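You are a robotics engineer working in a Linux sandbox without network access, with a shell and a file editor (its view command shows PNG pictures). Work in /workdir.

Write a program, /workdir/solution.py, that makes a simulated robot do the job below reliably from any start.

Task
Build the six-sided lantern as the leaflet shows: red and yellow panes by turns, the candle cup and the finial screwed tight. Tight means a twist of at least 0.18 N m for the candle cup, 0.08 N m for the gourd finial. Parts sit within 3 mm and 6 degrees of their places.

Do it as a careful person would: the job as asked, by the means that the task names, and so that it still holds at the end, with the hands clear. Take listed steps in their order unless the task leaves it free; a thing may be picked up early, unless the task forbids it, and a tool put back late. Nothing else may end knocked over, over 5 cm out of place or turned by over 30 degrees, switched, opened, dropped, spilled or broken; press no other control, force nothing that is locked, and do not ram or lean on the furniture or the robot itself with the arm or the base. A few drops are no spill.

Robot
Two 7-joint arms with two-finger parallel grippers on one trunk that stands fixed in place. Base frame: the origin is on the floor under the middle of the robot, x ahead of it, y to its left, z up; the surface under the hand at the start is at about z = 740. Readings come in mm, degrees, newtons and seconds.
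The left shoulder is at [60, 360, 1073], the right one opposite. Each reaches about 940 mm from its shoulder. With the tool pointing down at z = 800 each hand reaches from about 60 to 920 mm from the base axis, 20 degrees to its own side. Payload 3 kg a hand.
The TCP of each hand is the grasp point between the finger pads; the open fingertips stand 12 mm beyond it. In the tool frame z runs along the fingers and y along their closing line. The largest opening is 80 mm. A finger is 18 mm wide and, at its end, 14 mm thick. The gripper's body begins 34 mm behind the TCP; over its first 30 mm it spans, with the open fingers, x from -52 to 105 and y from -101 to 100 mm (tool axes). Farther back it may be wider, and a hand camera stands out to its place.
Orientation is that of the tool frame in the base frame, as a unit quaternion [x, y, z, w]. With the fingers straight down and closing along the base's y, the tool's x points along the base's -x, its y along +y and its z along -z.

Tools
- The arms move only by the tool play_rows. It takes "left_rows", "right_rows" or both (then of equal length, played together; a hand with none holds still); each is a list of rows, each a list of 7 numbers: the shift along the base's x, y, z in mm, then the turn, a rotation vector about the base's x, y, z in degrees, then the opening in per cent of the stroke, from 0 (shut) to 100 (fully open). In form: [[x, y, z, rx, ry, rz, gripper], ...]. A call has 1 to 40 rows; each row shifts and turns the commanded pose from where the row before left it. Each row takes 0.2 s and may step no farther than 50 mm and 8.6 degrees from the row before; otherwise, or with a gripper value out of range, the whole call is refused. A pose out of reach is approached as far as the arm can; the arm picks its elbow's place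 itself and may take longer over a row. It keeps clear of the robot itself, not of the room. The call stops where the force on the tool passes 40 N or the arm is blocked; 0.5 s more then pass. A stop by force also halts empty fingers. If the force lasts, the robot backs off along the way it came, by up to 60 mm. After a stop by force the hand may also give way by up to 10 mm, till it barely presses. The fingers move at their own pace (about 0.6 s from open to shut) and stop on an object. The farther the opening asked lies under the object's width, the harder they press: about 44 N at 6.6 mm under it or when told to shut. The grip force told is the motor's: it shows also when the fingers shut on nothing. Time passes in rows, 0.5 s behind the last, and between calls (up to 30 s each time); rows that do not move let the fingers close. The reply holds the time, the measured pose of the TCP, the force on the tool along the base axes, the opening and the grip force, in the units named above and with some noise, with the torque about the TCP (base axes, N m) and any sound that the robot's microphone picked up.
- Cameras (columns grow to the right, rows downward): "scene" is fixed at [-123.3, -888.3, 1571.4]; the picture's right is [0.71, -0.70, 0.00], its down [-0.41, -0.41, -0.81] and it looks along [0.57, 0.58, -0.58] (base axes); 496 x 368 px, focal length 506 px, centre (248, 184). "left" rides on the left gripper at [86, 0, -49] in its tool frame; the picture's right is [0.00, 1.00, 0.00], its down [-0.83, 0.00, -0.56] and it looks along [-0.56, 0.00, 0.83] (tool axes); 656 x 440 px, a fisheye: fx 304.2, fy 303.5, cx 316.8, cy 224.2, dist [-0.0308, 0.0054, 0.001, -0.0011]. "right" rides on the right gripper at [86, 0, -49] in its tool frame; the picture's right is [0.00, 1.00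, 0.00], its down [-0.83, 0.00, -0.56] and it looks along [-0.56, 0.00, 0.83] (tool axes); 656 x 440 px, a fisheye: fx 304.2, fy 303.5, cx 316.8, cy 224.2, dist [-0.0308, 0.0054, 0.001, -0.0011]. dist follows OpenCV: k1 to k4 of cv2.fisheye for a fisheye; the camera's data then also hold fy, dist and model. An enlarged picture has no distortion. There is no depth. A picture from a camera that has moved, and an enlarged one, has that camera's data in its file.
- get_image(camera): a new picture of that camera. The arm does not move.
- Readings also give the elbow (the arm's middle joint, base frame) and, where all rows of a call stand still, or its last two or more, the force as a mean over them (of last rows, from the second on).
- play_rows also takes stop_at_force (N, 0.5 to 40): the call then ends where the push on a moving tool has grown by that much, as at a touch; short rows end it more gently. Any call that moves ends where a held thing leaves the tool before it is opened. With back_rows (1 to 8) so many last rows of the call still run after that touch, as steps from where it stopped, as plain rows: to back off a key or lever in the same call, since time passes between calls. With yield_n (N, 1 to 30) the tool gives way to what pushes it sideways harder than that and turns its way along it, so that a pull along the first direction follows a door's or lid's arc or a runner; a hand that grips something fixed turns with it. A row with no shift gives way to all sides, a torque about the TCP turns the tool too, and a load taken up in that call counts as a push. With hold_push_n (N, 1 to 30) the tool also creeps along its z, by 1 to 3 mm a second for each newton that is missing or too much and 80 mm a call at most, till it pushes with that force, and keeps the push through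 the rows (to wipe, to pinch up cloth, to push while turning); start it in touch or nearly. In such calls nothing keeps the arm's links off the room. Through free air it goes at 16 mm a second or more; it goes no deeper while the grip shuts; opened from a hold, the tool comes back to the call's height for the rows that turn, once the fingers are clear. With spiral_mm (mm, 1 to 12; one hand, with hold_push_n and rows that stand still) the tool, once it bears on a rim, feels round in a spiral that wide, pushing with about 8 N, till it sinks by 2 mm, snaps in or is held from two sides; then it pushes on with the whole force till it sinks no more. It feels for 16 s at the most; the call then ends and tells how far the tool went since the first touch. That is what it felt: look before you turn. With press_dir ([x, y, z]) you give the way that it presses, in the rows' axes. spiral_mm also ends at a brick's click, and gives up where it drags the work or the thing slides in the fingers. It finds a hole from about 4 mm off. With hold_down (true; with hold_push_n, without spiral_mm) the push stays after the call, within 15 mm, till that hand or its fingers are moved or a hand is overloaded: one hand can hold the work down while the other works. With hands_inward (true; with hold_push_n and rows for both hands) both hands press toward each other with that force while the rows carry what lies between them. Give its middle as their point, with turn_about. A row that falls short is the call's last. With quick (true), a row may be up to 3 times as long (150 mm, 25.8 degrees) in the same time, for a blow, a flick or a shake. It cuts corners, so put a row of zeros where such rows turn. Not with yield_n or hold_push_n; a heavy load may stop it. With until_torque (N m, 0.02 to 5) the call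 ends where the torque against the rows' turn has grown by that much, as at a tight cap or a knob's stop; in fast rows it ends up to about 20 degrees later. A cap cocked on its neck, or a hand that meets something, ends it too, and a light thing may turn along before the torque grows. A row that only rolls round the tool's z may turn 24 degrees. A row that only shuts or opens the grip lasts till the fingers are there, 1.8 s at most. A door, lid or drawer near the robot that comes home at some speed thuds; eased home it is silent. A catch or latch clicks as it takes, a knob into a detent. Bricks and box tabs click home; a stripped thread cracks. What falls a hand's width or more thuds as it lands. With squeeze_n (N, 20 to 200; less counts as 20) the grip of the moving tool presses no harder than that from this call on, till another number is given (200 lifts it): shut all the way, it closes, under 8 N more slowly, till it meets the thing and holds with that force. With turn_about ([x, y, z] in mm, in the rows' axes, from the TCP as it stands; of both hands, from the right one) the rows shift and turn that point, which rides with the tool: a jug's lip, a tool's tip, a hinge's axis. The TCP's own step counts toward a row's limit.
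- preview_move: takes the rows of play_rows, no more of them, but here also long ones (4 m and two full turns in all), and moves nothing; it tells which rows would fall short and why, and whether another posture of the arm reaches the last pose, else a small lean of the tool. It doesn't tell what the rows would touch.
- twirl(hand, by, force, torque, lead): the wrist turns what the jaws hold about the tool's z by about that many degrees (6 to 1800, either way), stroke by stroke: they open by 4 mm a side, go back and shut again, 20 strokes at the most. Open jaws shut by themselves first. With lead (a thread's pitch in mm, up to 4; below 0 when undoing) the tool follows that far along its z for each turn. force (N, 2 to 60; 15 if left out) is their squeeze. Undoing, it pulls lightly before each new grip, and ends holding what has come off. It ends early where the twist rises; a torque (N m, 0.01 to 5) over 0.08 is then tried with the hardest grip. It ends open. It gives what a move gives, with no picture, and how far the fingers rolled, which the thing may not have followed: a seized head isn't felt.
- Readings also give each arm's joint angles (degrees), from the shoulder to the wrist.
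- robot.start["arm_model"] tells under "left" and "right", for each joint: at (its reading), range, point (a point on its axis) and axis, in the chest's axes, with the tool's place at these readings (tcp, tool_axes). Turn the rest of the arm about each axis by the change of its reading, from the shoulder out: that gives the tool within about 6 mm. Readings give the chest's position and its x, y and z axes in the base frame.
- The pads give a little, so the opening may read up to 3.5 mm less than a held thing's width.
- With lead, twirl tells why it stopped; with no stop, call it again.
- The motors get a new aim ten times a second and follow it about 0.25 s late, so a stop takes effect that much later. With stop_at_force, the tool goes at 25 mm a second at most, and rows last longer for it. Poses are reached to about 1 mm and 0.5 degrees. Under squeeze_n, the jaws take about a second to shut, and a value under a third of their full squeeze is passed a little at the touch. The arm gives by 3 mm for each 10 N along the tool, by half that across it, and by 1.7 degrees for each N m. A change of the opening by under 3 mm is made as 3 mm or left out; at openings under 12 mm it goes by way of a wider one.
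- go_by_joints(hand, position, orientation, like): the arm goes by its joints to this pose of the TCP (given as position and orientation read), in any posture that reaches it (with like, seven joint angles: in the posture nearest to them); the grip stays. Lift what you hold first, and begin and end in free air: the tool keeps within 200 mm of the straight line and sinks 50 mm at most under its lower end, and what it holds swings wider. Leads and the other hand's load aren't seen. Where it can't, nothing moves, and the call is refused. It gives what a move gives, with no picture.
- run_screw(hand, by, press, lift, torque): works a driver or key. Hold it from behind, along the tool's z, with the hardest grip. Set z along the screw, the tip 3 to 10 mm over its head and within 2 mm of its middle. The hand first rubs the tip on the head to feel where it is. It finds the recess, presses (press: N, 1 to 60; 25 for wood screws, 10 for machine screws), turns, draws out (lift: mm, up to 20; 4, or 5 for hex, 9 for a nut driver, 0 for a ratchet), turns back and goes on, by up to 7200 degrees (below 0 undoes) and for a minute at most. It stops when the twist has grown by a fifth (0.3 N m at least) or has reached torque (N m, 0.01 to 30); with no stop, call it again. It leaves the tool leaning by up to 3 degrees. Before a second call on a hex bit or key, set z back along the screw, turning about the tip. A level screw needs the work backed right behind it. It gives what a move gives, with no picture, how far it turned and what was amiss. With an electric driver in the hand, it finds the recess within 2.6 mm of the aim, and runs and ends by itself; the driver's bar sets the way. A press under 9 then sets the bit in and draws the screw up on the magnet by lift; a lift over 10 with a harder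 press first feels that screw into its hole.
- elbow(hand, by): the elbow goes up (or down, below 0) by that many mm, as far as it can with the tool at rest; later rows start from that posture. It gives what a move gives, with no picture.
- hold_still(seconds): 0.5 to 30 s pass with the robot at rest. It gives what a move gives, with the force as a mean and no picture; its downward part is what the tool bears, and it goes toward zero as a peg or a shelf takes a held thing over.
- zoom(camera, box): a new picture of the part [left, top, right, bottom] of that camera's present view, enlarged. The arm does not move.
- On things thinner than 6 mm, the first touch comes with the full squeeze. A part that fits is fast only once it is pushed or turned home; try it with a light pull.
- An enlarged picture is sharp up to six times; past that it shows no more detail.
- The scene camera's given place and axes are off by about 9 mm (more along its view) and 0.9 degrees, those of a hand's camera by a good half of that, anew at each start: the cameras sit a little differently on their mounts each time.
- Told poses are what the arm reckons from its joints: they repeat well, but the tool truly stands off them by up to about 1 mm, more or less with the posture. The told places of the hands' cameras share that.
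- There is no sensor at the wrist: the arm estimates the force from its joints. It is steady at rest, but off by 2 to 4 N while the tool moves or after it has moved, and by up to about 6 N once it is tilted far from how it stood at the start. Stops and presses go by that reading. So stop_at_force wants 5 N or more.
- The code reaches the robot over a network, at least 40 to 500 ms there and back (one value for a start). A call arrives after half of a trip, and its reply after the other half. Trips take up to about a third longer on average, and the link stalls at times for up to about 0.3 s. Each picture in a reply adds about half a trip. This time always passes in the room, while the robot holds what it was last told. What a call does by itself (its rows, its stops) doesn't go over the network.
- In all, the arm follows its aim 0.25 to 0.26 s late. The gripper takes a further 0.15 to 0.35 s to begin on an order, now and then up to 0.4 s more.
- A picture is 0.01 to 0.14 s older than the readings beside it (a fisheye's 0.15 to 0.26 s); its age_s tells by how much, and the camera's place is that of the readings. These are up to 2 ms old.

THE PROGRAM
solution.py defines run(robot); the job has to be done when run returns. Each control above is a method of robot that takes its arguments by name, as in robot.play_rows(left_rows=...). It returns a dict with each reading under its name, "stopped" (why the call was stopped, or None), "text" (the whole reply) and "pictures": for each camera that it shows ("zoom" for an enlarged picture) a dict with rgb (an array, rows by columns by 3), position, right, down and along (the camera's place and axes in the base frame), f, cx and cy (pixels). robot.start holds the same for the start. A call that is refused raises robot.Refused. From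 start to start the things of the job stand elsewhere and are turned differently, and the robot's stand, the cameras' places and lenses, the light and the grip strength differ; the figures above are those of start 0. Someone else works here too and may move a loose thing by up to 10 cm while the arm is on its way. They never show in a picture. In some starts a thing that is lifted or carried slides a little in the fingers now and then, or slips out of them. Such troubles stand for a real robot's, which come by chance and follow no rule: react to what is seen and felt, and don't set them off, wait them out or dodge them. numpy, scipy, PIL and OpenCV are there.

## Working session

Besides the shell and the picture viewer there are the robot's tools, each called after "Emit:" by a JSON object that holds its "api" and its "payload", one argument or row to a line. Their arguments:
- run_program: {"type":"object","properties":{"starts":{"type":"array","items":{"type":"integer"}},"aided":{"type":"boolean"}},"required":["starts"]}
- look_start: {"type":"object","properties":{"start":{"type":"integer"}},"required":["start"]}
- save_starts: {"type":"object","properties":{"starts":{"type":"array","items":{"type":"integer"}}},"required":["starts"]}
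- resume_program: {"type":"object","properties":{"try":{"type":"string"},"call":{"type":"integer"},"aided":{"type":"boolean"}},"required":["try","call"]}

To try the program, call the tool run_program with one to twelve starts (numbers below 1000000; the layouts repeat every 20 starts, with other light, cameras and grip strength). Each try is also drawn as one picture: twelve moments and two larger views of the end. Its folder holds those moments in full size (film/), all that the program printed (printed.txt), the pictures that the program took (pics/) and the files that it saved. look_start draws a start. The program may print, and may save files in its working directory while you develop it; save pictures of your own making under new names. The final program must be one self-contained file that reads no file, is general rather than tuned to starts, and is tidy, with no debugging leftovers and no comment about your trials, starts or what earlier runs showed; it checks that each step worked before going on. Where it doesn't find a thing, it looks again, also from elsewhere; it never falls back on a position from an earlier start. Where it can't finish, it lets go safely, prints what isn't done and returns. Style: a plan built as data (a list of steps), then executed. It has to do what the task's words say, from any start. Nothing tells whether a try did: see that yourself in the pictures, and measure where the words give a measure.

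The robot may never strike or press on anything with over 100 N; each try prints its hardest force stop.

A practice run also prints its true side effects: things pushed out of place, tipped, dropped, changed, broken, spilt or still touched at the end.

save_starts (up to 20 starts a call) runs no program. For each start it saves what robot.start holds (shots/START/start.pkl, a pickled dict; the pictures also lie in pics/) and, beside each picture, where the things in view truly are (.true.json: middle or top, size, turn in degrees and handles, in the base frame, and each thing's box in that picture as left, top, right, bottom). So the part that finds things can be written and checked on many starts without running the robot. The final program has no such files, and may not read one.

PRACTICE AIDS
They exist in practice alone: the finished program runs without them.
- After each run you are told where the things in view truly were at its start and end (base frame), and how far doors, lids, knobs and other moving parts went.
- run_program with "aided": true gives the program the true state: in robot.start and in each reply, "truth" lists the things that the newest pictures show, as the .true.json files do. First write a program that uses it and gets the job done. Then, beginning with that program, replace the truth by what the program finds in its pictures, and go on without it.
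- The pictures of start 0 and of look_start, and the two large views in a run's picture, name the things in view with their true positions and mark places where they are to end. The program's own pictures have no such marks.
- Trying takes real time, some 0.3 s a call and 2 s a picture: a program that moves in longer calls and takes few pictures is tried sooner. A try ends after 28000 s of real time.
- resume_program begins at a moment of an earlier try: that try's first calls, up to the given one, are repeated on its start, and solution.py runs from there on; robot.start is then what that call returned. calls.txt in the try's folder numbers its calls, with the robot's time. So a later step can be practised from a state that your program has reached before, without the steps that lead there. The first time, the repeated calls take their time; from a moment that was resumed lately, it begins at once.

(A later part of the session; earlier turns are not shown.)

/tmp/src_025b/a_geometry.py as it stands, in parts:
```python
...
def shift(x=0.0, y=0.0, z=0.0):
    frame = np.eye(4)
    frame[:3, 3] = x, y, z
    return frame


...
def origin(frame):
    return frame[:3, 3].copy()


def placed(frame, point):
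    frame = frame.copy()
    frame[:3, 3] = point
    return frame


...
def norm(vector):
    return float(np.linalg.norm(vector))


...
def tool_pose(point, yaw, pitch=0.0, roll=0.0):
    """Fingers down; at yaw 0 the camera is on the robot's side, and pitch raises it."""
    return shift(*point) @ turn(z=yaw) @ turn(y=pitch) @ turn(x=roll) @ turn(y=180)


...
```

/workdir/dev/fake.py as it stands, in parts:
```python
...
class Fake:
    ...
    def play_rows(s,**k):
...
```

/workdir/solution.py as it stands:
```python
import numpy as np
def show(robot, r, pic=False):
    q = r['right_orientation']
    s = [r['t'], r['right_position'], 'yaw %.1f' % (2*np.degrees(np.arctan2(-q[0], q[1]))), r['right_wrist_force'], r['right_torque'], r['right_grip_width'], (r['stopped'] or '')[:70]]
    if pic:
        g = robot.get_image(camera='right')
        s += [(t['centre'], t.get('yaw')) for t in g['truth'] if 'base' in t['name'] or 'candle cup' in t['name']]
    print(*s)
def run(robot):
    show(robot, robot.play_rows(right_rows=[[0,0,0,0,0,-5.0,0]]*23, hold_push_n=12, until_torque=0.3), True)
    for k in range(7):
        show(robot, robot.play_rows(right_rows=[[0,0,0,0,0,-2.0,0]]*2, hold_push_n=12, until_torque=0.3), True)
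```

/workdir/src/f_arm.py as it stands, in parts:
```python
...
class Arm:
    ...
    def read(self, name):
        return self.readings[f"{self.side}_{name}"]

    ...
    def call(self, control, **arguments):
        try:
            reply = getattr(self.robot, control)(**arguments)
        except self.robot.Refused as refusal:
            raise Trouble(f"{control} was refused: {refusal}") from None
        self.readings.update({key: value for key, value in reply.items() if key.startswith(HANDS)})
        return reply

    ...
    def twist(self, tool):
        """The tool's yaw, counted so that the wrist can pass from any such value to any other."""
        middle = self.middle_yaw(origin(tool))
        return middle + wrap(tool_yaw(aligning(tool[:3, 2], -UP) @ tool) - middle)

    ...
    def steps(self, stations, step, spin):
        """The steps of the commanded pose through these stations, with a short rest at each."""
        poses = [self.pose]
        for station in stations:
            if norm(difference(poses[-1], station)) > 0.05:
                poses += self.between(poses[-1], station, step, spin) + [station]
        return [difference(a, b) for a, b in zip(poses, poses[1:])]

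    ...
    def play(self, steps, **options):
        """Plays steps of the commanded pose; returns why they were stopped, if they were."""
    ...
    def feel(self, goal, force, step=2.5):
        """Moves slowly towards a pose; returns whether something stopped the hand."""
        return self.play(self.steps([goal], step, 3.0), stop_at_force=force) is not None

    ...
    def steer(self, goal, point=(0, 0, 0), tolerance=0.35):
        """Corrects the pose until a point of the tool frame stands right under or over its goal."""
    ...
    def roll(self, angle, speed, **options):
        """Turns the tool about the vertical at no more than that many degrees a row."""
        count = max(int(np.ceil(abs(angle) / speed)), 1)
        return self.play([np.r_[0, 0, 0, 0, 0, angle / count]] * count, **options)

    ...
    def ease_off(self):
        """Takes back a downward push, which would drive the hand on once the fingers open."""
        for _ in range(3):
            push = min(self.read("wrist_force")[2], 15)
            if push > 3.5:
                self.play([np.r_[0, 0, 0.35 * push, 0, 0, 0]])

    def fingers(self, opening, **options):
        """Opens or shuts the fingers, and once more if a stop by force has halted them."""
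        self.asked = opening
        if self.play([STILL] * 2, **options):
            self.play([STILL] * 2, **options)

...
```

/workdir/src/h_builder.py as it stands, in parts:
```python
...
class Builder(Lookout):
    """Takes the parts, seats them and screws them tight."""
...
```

Emit:
{"api": "resume_program", "payload": {
  "try": "029_start126",
  "call": 201,
  "aided": true
}}

```text
start 126: the program ran to its end; ended at 417 s after 16 calls; force stops 0; side effects: lantern cup is still touched; picture: runs/031_start126/film.png
truly, at the start (base frame, mm): lantern base middle [745.0, -142.0, 763.0], turned 179.0 degrees; drip pan middle [665.0, -260.0, 746.0], turned -103.0 degrees; battery candle middle [507.0, -492.0, 775.0], turned 107.0 degrees; red lantern pane middle [555.0, 139.0, 806.0], turned -87.0 degrees; yellow lantern pane middle [621.0, 142.0, 806.0], turned -87.0 degrees; red lantern pane middle [558.0, 67.0, 806.0], turned -87.0 degrees; yellow lantern pane middle [624.0, 70.0, 806.0], turned -87.0 degrees; red lantern pane middle [628.0, -2.0, 806.0], turned -87.0 degrees; yellow lantern pane middle [562.0, -5.0, 806.0], turned -87.0 degrees; lantern roof middle [764.0, -415.0, 772.0], turned 170.0 degrees; candle cup middle [558.0, -415.0, 757.0], turned -90.0 degrees; gourd finial middle [517.0, -346.0, 753.0], turned -81.0 degrees; panel holder middle [586.0, 68.0, 750.0], turned -87.0 degrees
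truly, at the end (base frame, mm): lantern base middle [746.0, -141.0, 763.0], turned 178.0 degrees; drip pan middle [745.0, -141.0, 778.0], turned -88.0 degrees; battery candle middle [507.0, -492.0, 775.0], turned 107.0 degrees; red lantern pane middle [555.0, 139.0, 806.0], turned -87.0 degrees; yellow lantern pane middle [621.0, 142.0, 806.0], turned -87.0 degrees; red lantern pane middle [558.0, 67.0, 806.0], turned -87.0 degrees; yellow lantern pane middle [624.0, 70.0, 806.0], turned -87.0 degrees; red lantern pane middle [628.0, -2.0, 806.0], turned -87.0 degrees; yellow lantern pane middle [562.0, -5.0, 806.0], turned -87.0 degrees; lantern roof middle [764.0, -415.0, 772.0], turned 170.0 degrees; candle cup middle [746.0, -141.0, 791.0], turned -68.0 degrees; gourd finial middle [517.0, -346.0, 753.0], turned -81.0 degrees; leaflet middle [980.0, -194.0, 873.0], turned -86.0 degrees; panel holder middle [586.0, 68.0, 750.0], turned -87.0 degrees
405.2 [746.2, -141.1, 802.7] yaw 67.8 [-3.9, -1.7, 11.3] [-0.02, 0.0, -0.07] 29.0  ([746.0, -141.0, 763.0], 178.0) ([746.0, -141.0, 791.0], -48.0)
406.9 [746.2, -141.1, 802.7] yaw 63.8 [-3.4, -2.3, 13.3] [-0.01, 0.13, 0.04] 29.0  ([746.0, -141.0, 763.0], 178.0) ([746.0, -141.0, 791.0], -52.0)
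408.5 [746.3, -141.1, 802.7] yaw 59.6 [-3.0, -1.5, 11.5] [0.19, 0.18, 0.06] 29.0  ([746.0, -141.0, 763.0], 178.0) ([746.0, -141.0, 791.0], -56.0)
410.1 [746.3, -141.1, 802.7] yaw 55.8 [-3.4, -0.2, 13.4] [-0.09, 0.11, 0.06] 29.0  ([746.0, -141.0, 763.0], 178.0) ([746.0, -141.0, 791.0], -60.0)
411.7 [746.4, -141.2, 802.7] yaw 51.6 [-6.2, 0.5, 14.9] [-0.21, -0.03, 0.18] 29.0  ([746.0, -141.0, 763.0], 178.0) ([746.0, -141.0, 791.0], -64.0)
413.3 [746.4, -141.2, 802.7] yaw 47.9 [-2.2, 0.4, 10.8] [-0.37, -0.01, 0.26] 29.0  ([746.0, -141.0, 763.0], 178.0) ([746.0, -141.0, 791.0], -66.0)
414.9 [746.4, -141.2, 802.7] yaw 43.9 [1.5, -1.7, 11.0] [-0.06, 0.05, 0.31] 28.8  ([746.0, -141.0, 763.0], 178.0) ([746.0, -141.0, 791.0], -68.0)
416.6 [746.3, -141.4, 802.7] yaw 39.8 [-2.1, -1.2, 13.4] [0.06, 0.41, 0.17] 28.6  ([746.0, -141.0, 763.0], 178.0) ([746.0, -141.0, 791.0], -68.0)
```

```bash
cd /workdir && python - <<'EOF'
s=open('solution.py').read().split('def run')[0]
open('/tmp/exp_head.py','w').write(s)
open('solution.py','w').write(s+'''def run(robot):
    robot.hold_still(seconds=3)
    show(robot, robot.play_rows(right_rows=[[0,0,0,0,0,-5.0,0]]*40, hold_push_n=12, until_torque=0.3), True)
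''')
EOF
grep "= in hand" runs/029_start126/log.txt | sed 's/  */ /g' | cut -c1-70
```

```text
 70 145.8 = in hand [-0.2 0.4 14.3] [ 0.5 0.1 120.3] pose [ 743.6 -144
 123 236.9 = in hand [ 0.1 -0.2 26.9] [ 0. -0.2 105. ] pose [ 746. -14
 332 627.2 = in hand [-0.1 7.3 44.2] [-48.6 48.4 -79.3] pose [ 723. -1
 359 670.3 = in hand [ 0.4 -0.1 111.6] [ 0.7 -0.2 -179.3] pose [677.4 
 374 688.7 = in hand [ 0.4 -0.1 111.5] [ 0.5 -0.2 -179.2] pose [675.3 
 397 728.3 = in hand [ -0.8 -0. 111.2] [ 0.2 -0.2 -179.4] pose [ 690.4
 421 769.8 = in hand [ 0.4 0.1 112.2] [ 0.1 -0.3 -179.8] pose [ 797.6 
 444 806.2 = in hand [ 0. 0.1 111.3] [ 0.5 -0. -179.6] pose [ 643.6 -1
 472 851.2 = in hand [ 0.7 -0. 111.9] [ 0.1 -0.2 -179.4] pose [ 767.7 
 493 886.6 = in hand [ -0.4 -0. 112. ] [ 0.3 -0.3 -179.5] pose [752.5 
 542 976.7 = in hand [ 0.1 0.1 51.3] [ 0.1 -0. 0.2] pose [ 659.4 -277.
 589 1068.3 = in hand [ 1.2 1.7 11. ] [ -63.7 33.2 -112.9] pose [ 724.
```

Emit:
{"api": "resume_program", "payload": {
  "try": "029_start126",
  "call": 201,
  "aided": true
}}

```text
start 126: the program ran to its end; ended at 412 s after 3 calls; force stops 0; side effects: lantern cup is still touched; picture: runs/032_start126/film.png
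truly, at the start (base frame, mm): lantern base middle [745.0, -142.0, 763.0], turned 179.0 degrees; drip pan middle [665.0, -260.0, 746.0], turned -103.0 degrees; battery candle middle [507.0, -492.0, 775.0], turned 107.0 degrees; red lantern pane middle [555.0, 139.0, 806.0], turned -87.0 degrees; yellow lantern pane middle [621.0, 142.0, 806.0], turned -87.0 degrees; red lantern pane middle [558.0, 67.0, 806.0], turned -87.0 degrees; yellow lantern pane middle [624.0, 70.0, 806.0], turned -87.0 degrees; red lantern pane middle [628.0, -2.0, 806.0], turned -87.0 degrees; yellow lantern pane middle [562.0, -5.0, 806.0], turned -87.0 degrees; lantern roof middle [764.0, -415.0, 772.0], turned 170.0 degrees; candle cup middle [558.0, -415.0, 757.0], turned -90.0 degrees; gourd finial middle [517.0, -346.0, 753.0], turned -81.0 degrees; panel holder middle [586.0, 68.0, 750.0], turned -87.0 degrees
truly, at the end (base frame, mm): lantern base middle [746.0, -141.0, 763.0], turned 179.0 degrees; drip pan middle [745.0, -141.0, 778.0], turned -87.0 degrees; battery candle middle [507.0, -492.0, 775.0], turned 107.0 degrees; red lantern pane middle [555.0, 139.0, 806.0], turned -87.0 degrees; yellow lantern pane middle [621.0, 142.0, 806.0], turned -87.0 degrees; red lantern pane middle [558.0, 67.0, 806.0], turned -87.0 degrees; yellow lantern pane middle [624.0, 70.0, 806.0], turned -87.0 degrees; red lantern pane middle [628.0, -2.0, 806.0], turned -87.0 degrees; yellow lantern pane middle [562.0, -5.0, 806.0], turned -87.0 degrees; lantern roof middle [764.0, -415.0, 772.0], turned 170.0 degrees; candle cup middle [746.0, -141.0, 791.0], turned -67.0 degrees; gourd finial middle [517.0, -346.0, 753.0], turned -81.0 degrees; leaflet middle [980.0, -194.0, 873.0], turned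 -86.0 degrees; panel holder middle [586.0, 68.0, 750.0], turned -87.0 degrees
411.1 [745.9, -141.8, 803.0] yaw 39.5 [0.5, -0.7, -0.8] [0.04, 0.11, -0.07] 28.4 stopped in row 30 (right hand): the torque grew by the amount asked; t ([746.0, -141.0, 763.0], 179.0) ([746.0, -141.0, 791.0], -67.0)
```

```bash
cd /workdir && cat > dev/spike.py <<'EOF'

def run(robot):
    r = robot.hold_still(seconds=.5); robot.start.update({k: v for k, v in r.items() if k != 'pictures'})
    robot.start['pictures'] = {s: robot.get_image(camera=s)['pictures'][s] for s in HANDS}
    b = Builder(robot); arm = b.arm; arm.asked = 0; R = np.random.default_rng(SEED); out = []; idle = 0
    def truth():
        T = robot.get_image(camera='right')['truth']
        return [next(t for t in T if n in t['name']) for n in ('base', 'candle cup')]
    def regrip(yaw):
        arm.ease_off(); arm.fingers(40); c = truth()[1]['centre']
        arm.roll(yaw - arm.twist(arm.pose), 15); arm.steer(tool_pose((c[0] + R.normal(0, .5), c[1] + R.normal(0, .5), 803.5), yaw), tolerance=.6); arm.fingers(0, squeeze_n=40)
    for k in range(COUNT):
        speed, push = VARIANTS[k % len(VARIANTS)]; y0 = arm.twist(arm.pose); tight = False; note = ''
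        for _ in range(4):
            s = arm.roll(-40 - arm.twist(arm.pose), speed, hold_push_n=push, until_torque=0.3) or ''
            if 'limit' in s or 'torque' not in s: break
            if arm.twist(arm.pose) < y0 - BACK[0] + 5: break
        if 'limit' in s:
            print(k, speed, push, 'SPIKE', s[:80], 'from %.0f at %.0f' % (y0, arm.twist(arm.pose)), origin(arm.pose)); arm.roll(-2, 1, hold_push_n=12)
        out.append('%.0f' % (y0 - arm.twist(arm.pose)))
        regrip(R.uniform(0, 60)); back = R.uniform(*BACK); s = arm.roll(back, 8, hold_push_n=12) or ''
        if 'limit' in s: print(k, 'SPIKE undoing', s[:80]); arm.roll(-2, 1, hold_push_n=12); regrip(120)
    print(' '.join(out))
EOF
{ cat src/*.py; echo "SEED=1; COUNT=70; BACK=(50,110); VARIANTS=[(5,12)]"; cat dev/spike.py; } > solution.py
```

```text
(no output)
```

Emit:
{"api": "resume_program", "payload": {
  "try": "029_start126",
  "call": 201,
  "aided": true
}}

```text
start 126: the program ran to its end; ended at 1496 s after 633 calls; force stops 3, the hardest at 204 N; side effects: lantern cup is still touched; picture: runs/033_start126/film.png
truly, at the start (base frame, mm): lantern base middle [745.0, -142.0, 763.0], turned 179.0 degrees; drip pan middle [665.0, -260.0, 746.0], turned -103.0 degrees; battery candle middle [507.0, -492.0, 775.0], turned 107.0 degrees; red lantern pane middle [555.0, 139.0, 806.0], turned -87.0 degrees; yellow lantern pane middle [621.0, 142.0, 806.0], turned -87.0 degrees; red lantern pane middle [558.0, 67.0, 806.0], turned -87.0 degrees; yellow lantern pane middle [624.0, 70.0, 806.0], turned -87.0 degrees; red lantern pane middle [628.0, -2.0, 806.0], turned -87.0 degrees; yellow lantern pane middle [562.0, -5.0, 806.0], turned -87.0 degrees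; lantern roof middle [764.0, -415.0, 772.0], turned 170.0 degrees; candle cup middle [558.0, -415.0, 757.0], turned -90.0 degrees; gourd finial middle [517.0, -346.0, 753.0], turned -81.0 degrees; panel holder middle [586.0, 68.0, 750.0], turned -87.0 degrees
truly, at the end (base frame, mm): lantern base middle [832.0, -80.0, 763.0], turned -77.0 degrees; drip pan middle [832.0, -80.0, 778.0], turned -101.0 degrees; battery candle middle [507.0, -492.0, 775.0], turned 107.0 degrees; red lantern pane middle [555.0, 139.0, 806.0], turned -87.0 degrees; yellow lantern pane middle [621.0, 142.0, 806.0], turned -87.0 degrees; red lantern pane middle [558.0, 67.0, 806.0], turned -87.0 degrees; yellow lantern pane middle [624.0, 70.0, 806.0], turned -87.0 degrees; red lantern pane middle [628.0, -2.0, 806.0], turned -87.0 degrees; yellow lantern pane middle [562.0, -5.0, 806.0], turned -87.0 degrees; lantern roof middle [764.0, -415.0, 772.0], turned 170.0 degrees; candle cup middle [832.0, -80.0, 791.0], turned 21.0 degrees; gourd finial middle [517.0, -346.0, 753.0], turned -81.0 degrees; leaflet middle [1002.0, -196.0, 873.0], turned -90.0 degrees; panel holder middle [586.0, 68.0, 750.0], turned -87.0 degrees
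29 5 12 SPIKE stopped in row 11 (right hand): the force on the tool passed its limit at 40 N ( from 118 at 73 [ 768.9 -115.8  802.6]
37 5 12 SPIKE stopped in row 17 (right hand): the force on the tool passed its limit at 161 N  from 129 at 55 [ 781.4 -114.4  799.7]
57 5 12 SPIKE stopped in row 10 (right hand): the force on the tool passed its limit at 204 N  from 70 at 25 [808.3 -93.6 800.4]
144 102 51 74 78 48 102 65 75 92 72 99 49 52 96 57 87 155 115 79 73 101 53 133 96 74 97 101 51 47 83 85 45 100 77 121 67 75 86 51 99 49 191 78 87 52 98 117 33 57 87 57 66 95 98 48 59 47 159 98 51 50 81 53 27 32 26 28 19 40
```

```bash
cd /workdir && cat > dev/spike.py <<'EOF'

def run(robot):
    r = robot.hold_still(seconds=.5); robot.start.update({k: v for k, v in r.items() if k != 'pictures'})
    robot.start['pictures'] = {s: robot.get_image(camera=s)['pictures'][s] for s in HANDS}
    b = Builder(robot); arm = b.arm; arm.asked = 0; R = np.random.default_rng(SEED); log = open('exp.txt', 'w'); tally = {v: [0, 0] for v in VARIANTS}
    def truth():
        T = robot.get_image(camera='right')['truth']
        return [next((t for t in T if n in t['name']), None) for n in ('base', 'candle cup')]
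    def regrip(yaw, squeeze, height, look):
        arm.ease_off(); arm.fingers(42); c = truth()[1] if look else None
        c = origin(arm.pose) if c is None else c['centre']
        arm.roll(yaw - arm.twist(arm.pose), 20); arm.steer(tool_pose((c[0] + R.normal(0, .4), c[1] + R.normal(0, .4), height), yaw), tolerance=.6); arm.fingers(0, squeeze_n=squeeze)
        if norm(origin(arm.pose)[:2] - (745, -142)) > 15:
            arm.play([np.r_[0, 0, 4, 0, 0, 0]] * 2); arm.play(arm.steps([placed(arm.pose, (745, -142, height + 8))], 8, 3)); arm.feel(shift(z=-12) @ arm.pose, 8); arm.ease_off()
    arm.roll(-150, 5, hold_push_n=12, until_torque=.25); look = True
    for k in range(COUNT):
        v = VARIANTS[k % len(VARIANTS)]; speed, push, until, squeeze, height = v
        regrip(R.uniform(20, 90), squeeze, height, look or k % 7 == 0); look = False
        back = R.uniform(40, 70); s0 = arm.roll(back, 8, hold_push_n=max(push, 10)) or ''; y0 = arm.twist(arm.pose); p0 = origin(arm.pose)
        s = s0 if 'limit' in s0 else arm.roll(-back - 25, speed, hold_push_n=push, until_torque=until) or ''
        tally[v][1] += 1
        print(k, v, 'back %.0f fwd %.0f' % (back, y0 - arm.twist(arm.pose)), (origin(arm.pose) - p0).round(1), arm.opening, 'UNDO' if s0 else '', s[11:75], file=log, flush=True)
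        if 'limit' in s:
            tally[v][0] += 1; arm.roll(-2, 1, hold_push_n=12); look = True
    print(tally)
EOF
{ cat src/*.py; echo "SEED=2; COUNT=540; VARIANTS=[(12,12,.3,40,803.5),(2,12,.3,40,803.5),(5,26,.3,40,803.5),(5,4,.3,40,803.5),(5,12,.3,120,803.5),(5,12,.3,20,803.5)]"; cat dev/spike.py; } > solution.py
```

```text
(no output)
```

Emit:
{"api": "resume_program", "payload": {
  "try": "029_start126",
  "call": 201,
  "aided": true
}}

```text
start 126: the program ran to its end; ended at 7819 s after 4109 calls; force stops 23, the hardest at 263 N; side effects: lantern cup is still touched; picture: runs/034_start126/film.png
truly, at the start (base frame, mm): lantern base middle [745.0, -142.0, 763.0], turned 179.0 degrees; drip pan middle [665.0, -260.0, 746.0], turned -103.0 degrees; battery candle middle [507.0, -492.0, 775.0], turned 107.0 degrees; red lantern pane middle [555.0, 139.0, 806.0], turned -87.0 degrees; yellow lantern pane middle [621.0, 142.0, 806.0], turned -87.0 degrees; red lantern pane middle [558.0, 67.0, 806.0], turned -87.0 degrees; yellow lantern pane middle [624.0, 70.0, 806.0], turned -87.0 degrees; red lantern pane middle [628.0, -2.0, 806.0], turned -87.0 degrees; yellow lantern pane middle [562.0, -5.0, 806.0], turned -87.0 degrees; lantern roof middle [764.0, -415.0, 772.0], turned 170.0 degrees; candle cup middle [558.0, -415.0, 757.0], turned -90.0 degrees; gourd finial middle [517.0, -346.0, 753.0], turned -81.0 degrees; panel holder middle [586.0, 68.0, 750.0], turned -87.0 degrees
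truly, at the end (base frame, mm): lantern base middle [747.0, -145.0, 763.0], turned 179.0 degrees; drip pan middle [746.0, -145.0, 778.0], turned 114.0 degrees; battery candle middle [507.0, -492.0, 775.0], turned 107.0 degrees; red lantern pane middle [555.0, 139.0, 806.0], turned -87.0 degrees; yellow lantern pane middle [621.0, 142.0, 806.0], turned -87.0 degrees; red lantern pane middle [558.0, 67.0, 806.0], turned -87.0 degrees; yellow lantern pane middle [624.0, 70.0, 806.0], turned -87.0 degrees; red lantern pane middle [628.0, -2.0, 806.0], turned -87.0 degrees; yellow lantern pane middle [562.0, -5.0, 806.0], turned -87.0 degrees; lantern roof middle [764.0, -415.0, 772.0], turned 170.0 degrees; candle cup middle [747.0, -145.0, 791.0], turned -67.0 degrees; gourd finial middle [517.0, -346.0, 753.0], turned -81.0 degrees; leaflet middle [980.0, -194.0, 873.0], turned -86.0 degrees; panel holder middle [586.0, 68.0, 750.0], turned -87.0 degrees; steel infuser middle [653.0, -580.0, 759.0], turned -90.0 degrees
{(12, 12, 0.3, 40, 803.5): [2, 90], (2, 12, 0.3, 40, 803.5): [4, 90], (5, 26, 0.3, 40, 803.5): [4, 90], (5, 4, 0.3, 40, 803.5): [5, 90], (5, 12, 0.3, 120, 803.5): [2, 90], (5, 12, 0.3, 20, 803.5): [5, 90]}
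```

```bash
cd /workdir; grep limit runs/034_start126/exp.txt | sed 's/(right hand): the force on the tool passed its limit at//; s/  */ /g; s/, 803.5//' | cut -c1-110; echo; grep -v limit runs/034_start126/exp.txt | awk '{k=$2 $3 $5; n[k]++; d[k]+=$10-$8; if ($0~/torque/) t[k]++} END{for(k in n) print k, n[k], "mean fwd-back", d[k]/n[k], "torque stops", t[k]}'
```

```text
17 (5, 12, 0.3, 20) back 63 fwd 47 [0.6 2. 1.8] 28.4 row 11 2
27 (5, 4, 0.3, 40) back 54 fwd 0 [0. 0. 0.] 0.0 UNDO row 6 17
31 (2, 12, 0.3, 40) back 64 fwd 0 [0. 0. 0.] 29.0 UNDO row 4 14
48 (12, 12, 0.3, 40) back 49 fwd 0 [0. 0. 0.] 29.5 UNDO row 4 18
87 (5, 4, 0.3, 40) back 48 fwd 0 [0. 0. 0.] 29.3 UNDO row 5 19
104 (5, 26, 0.3, 40) back 46 fwd 0 [0. 0. 0.] 27.4 UNDO row 6 40
125 (5, 12, 0.3, 20) back 44 fwd 0 [0. 0. 0.] 28.6 UNDO row 6 13
150 (12, 12, 0.3, 40) back 68 fwd 41 [ 0.2 0.8 -0.1] 29.0 row 5 10
278 (5, 26, 0.3, 40) back 54 fwd 0 [0. 0. 0.] 28.4 UNDO row 4 40
287 (5, 12, 0.3, 20) back 69 fwd 0 [0. 0. 0.] 29.3 UNDO row 3 40
326 (5, 26, 0.3, 40) back 55 fwd 0 [0. 0. 0.] 29.0 UNDO row 3 40
335 (5, 12, 0.3, 20) back 46 fwd 0 [0. 0. 0.] 28.4 UNDO row 4 40
349 (2, 12, 0.3, 40) back 50 fwd 42 [ 2.2 0. -1.2] 28.6 row 23 1
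367 (2, 12, 0.3, 40) back 44 fwd 32 [ 1.5 0.9 -0.5] 29.2 row 18 6
387 (5, 4, 0.3, 40) back 54 fwd 41 [-0.5 -0.9 -2.4] 28.6 row 10 2
392 (5, 26, 0.3, 40) back 40 fwd 0 [0. 0. 0.] 28.6 UNDO row 4 26
407 (5, 12, 0.3, 20) back 61 fwd 14 [ 1.1 -1.7 0. ] 28.6 row 5 40
430 (5, 12, 0.3, 120) back 68 fwd 49 [ 0. -0.7 -4. ] 29.0 row 12 4
469 (2, 12, 0.3, 40) back 44 fwd 9 [ 0.1 0.1 -3.6] 28.6 row 7 10
471 (5, 4, 0.3, 40) back 41 fwd 0 [0. 0. 0.] 29.2 UNDO row 6 17
513 (5, 4, 0.3, 40) back 45 fwd 28 [-0.6 0.3 1.7] 28.4 row 8 25
526 (5, 12, 0.3, 120) back 47 fwd 0 [0. 0. 0.] 28.4 UNDO row 5 24

(5,12,120, 88 mean fwd-back 1.89773 torque stops 68
(5,26,40, 86 mean fwd-back -5 torque stops 77
(5,12,20, 85 mean fwd-back -6.18824 torque stops 65
(5,4,40, 85 mean fwd-back 11.6353 torque stops 43
(12,12,40, 88 mean fwd-back -3.48864 torque stops 75
(2,12,40, 86 mean fwd-back -15.2209 torque stops 77
```

```bash
cd /workdir && python - <<'EOF'
s=open('dev/spike.py').read()
a=s.index("    for k in range(COUNT):")
s=s[:a]+'''    def note(key, s):
        t = tally.setdefault(key, [0, []]); t[0] += 1
        if 'limit' in s:
            t[1].append(s.split('limit at ')[1].split()[0]); arm.roll(-2, 1, hold_push_n=12)
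        return 'limit' in s
    tally = {}
    for k in range(COUNT):
        undo, speed = VARIANTS[k % len(VARIANTS)]
        regrip(R.uniform(20, 90), 40, 803.5, look or k % 7 == 0); b0 = truth()[0] if k < 12 else None
        back = R.uniform(45, 70); s = arm.roll(back, undo, hold_push_n=12) or ''; y0 = arm.twist(arm.pose); look = note(('undo', undo), s)
        if speed == 'twirl':
            arm.ease_off(); r = arm.call('twirl', hand='right', by=120, force=15, torque=0.25, lead=1.5); s = r['text'].split('\\n', 19)[-1].replace('\\n', ' / '); arm.asked = arm.opening
            look = note(speed, s) or True
        else:
            s = arm.roll(-back - 25, speed, hold_push_n=12, until_torque=.3) or ''; look |= note(('fwd', speed), s)
        print(k, undo, speed, 'back %.0f fwd %.0f' % (back, y0 - arm.twist(arm.pose)), b0 and (b0['yaw'], [t and t['yaw'] for t in truth()]), s[-400:], file=log, flush=True)
    print(tally)
'''
open('dev/spike2.py','w').write(s)
EOF
{ cat src/*.py; echo "SEED=3; COUNT=480; VARIANTS=[(24,.8),(24,24),(1,24),(24,'twirl')]"; cat dev/spike2.py; } > solution.py
```

```text
(no output)
```

Emit:
{"api": "resume_program", "payload": {
  "try": "029_start126",
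  "call": 201,
  "aided": true
}}

```text
start 126: the program ran to its end; ended at 9479 s after 4012 calls; force stops 1, the hardest at 40 N; side effects: none; picture: runs/035_start126/film.png
truly, at the start (base frame, mm): lantern base middle [745.0, -142.0, 763.0], turned 179.0 degrees; drip pan middle [665.0, -260.0, 746.0], turned -103.0 degrees; battery candle middle [507.0, -492.0, 775.0], turned 107.0 degrees; red lantern pane middle [555.0, 139.0, 806.0], turned -87.0 degrees; yellow lantern pane middle [621.0, 142.0, 806.0], turned -87.0 degrees; red lantern pane middle [558.0, 67.0, 806.0], turned -87.0 degrees; yellow lantern pane middle [624.0, 70.0, 806.0], turned -87.0 degrees; red lantern pane middle [628.0, -2.0, 806.0], turned -87.0 degrees; yellow lantern pane middle [562.0, -5.0, 806.0], turned -87.0 degrees; lantern roof middle [764.0, -415.0, 772.0], turned 170.0 degrees; candle cup middle [558.0, -415.0, 757.0], turned -90.0 degrees; gourd finial middle [517.0, -346.0, 753.0], turned -81.0 degrees; panel holder middle [586.0, 68.0, 750.0], turned -87.0 degrees
truly, at the end (base frame, mm): lantern base middle [748.0, -138.0, 763.0], turned 115.0 degrees; drip pan middle [749.0, -137.0, 778.0], turned -157.0 degrees; battery candle middle [507.0, -492.0, 775.0], turned 107.0 degrees; red lantern pane middle [555.0, 139.0, 806.0], turned -87.0 degrees; yellow lantern pane middle [621.0, 142.0, 806.0], turned -87.0 degrees; red lantern pane middle [558.0, 67.0, 806.0], turned -87.0 degrees; yellow lantern pane middle [624.0, 70.0, 806.0], turned -87.0 degrees; red lantern pane middle [628.0, -2.0, 806.0], turned -87.0 degrees; yellow lantern pane middle [562.0, -5.0, 806.0], turned -87.0 degrees; lantern roof middle [764.0,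 -415.0, 772.0], turned 170.0 degrees; candle cup middle [748.0, -138.0, 791.0], turned -135.0 degrees; gourd finial middle [517.0, -346.0, 753.0], turned -81.0 degrees; leaflet middle [980.0, -194.0, 873.0], turned -86.0 degrees; panel holder middle [586.0, 68.0, 750.0], turned -87.0 degrees
{('undo', 24): [360, ['40']], ('fwd', 0.8): [120, []], ('fwd', 24): [240, []], ('undo', 1): [120, []], 'twirl': [120, []]}
```

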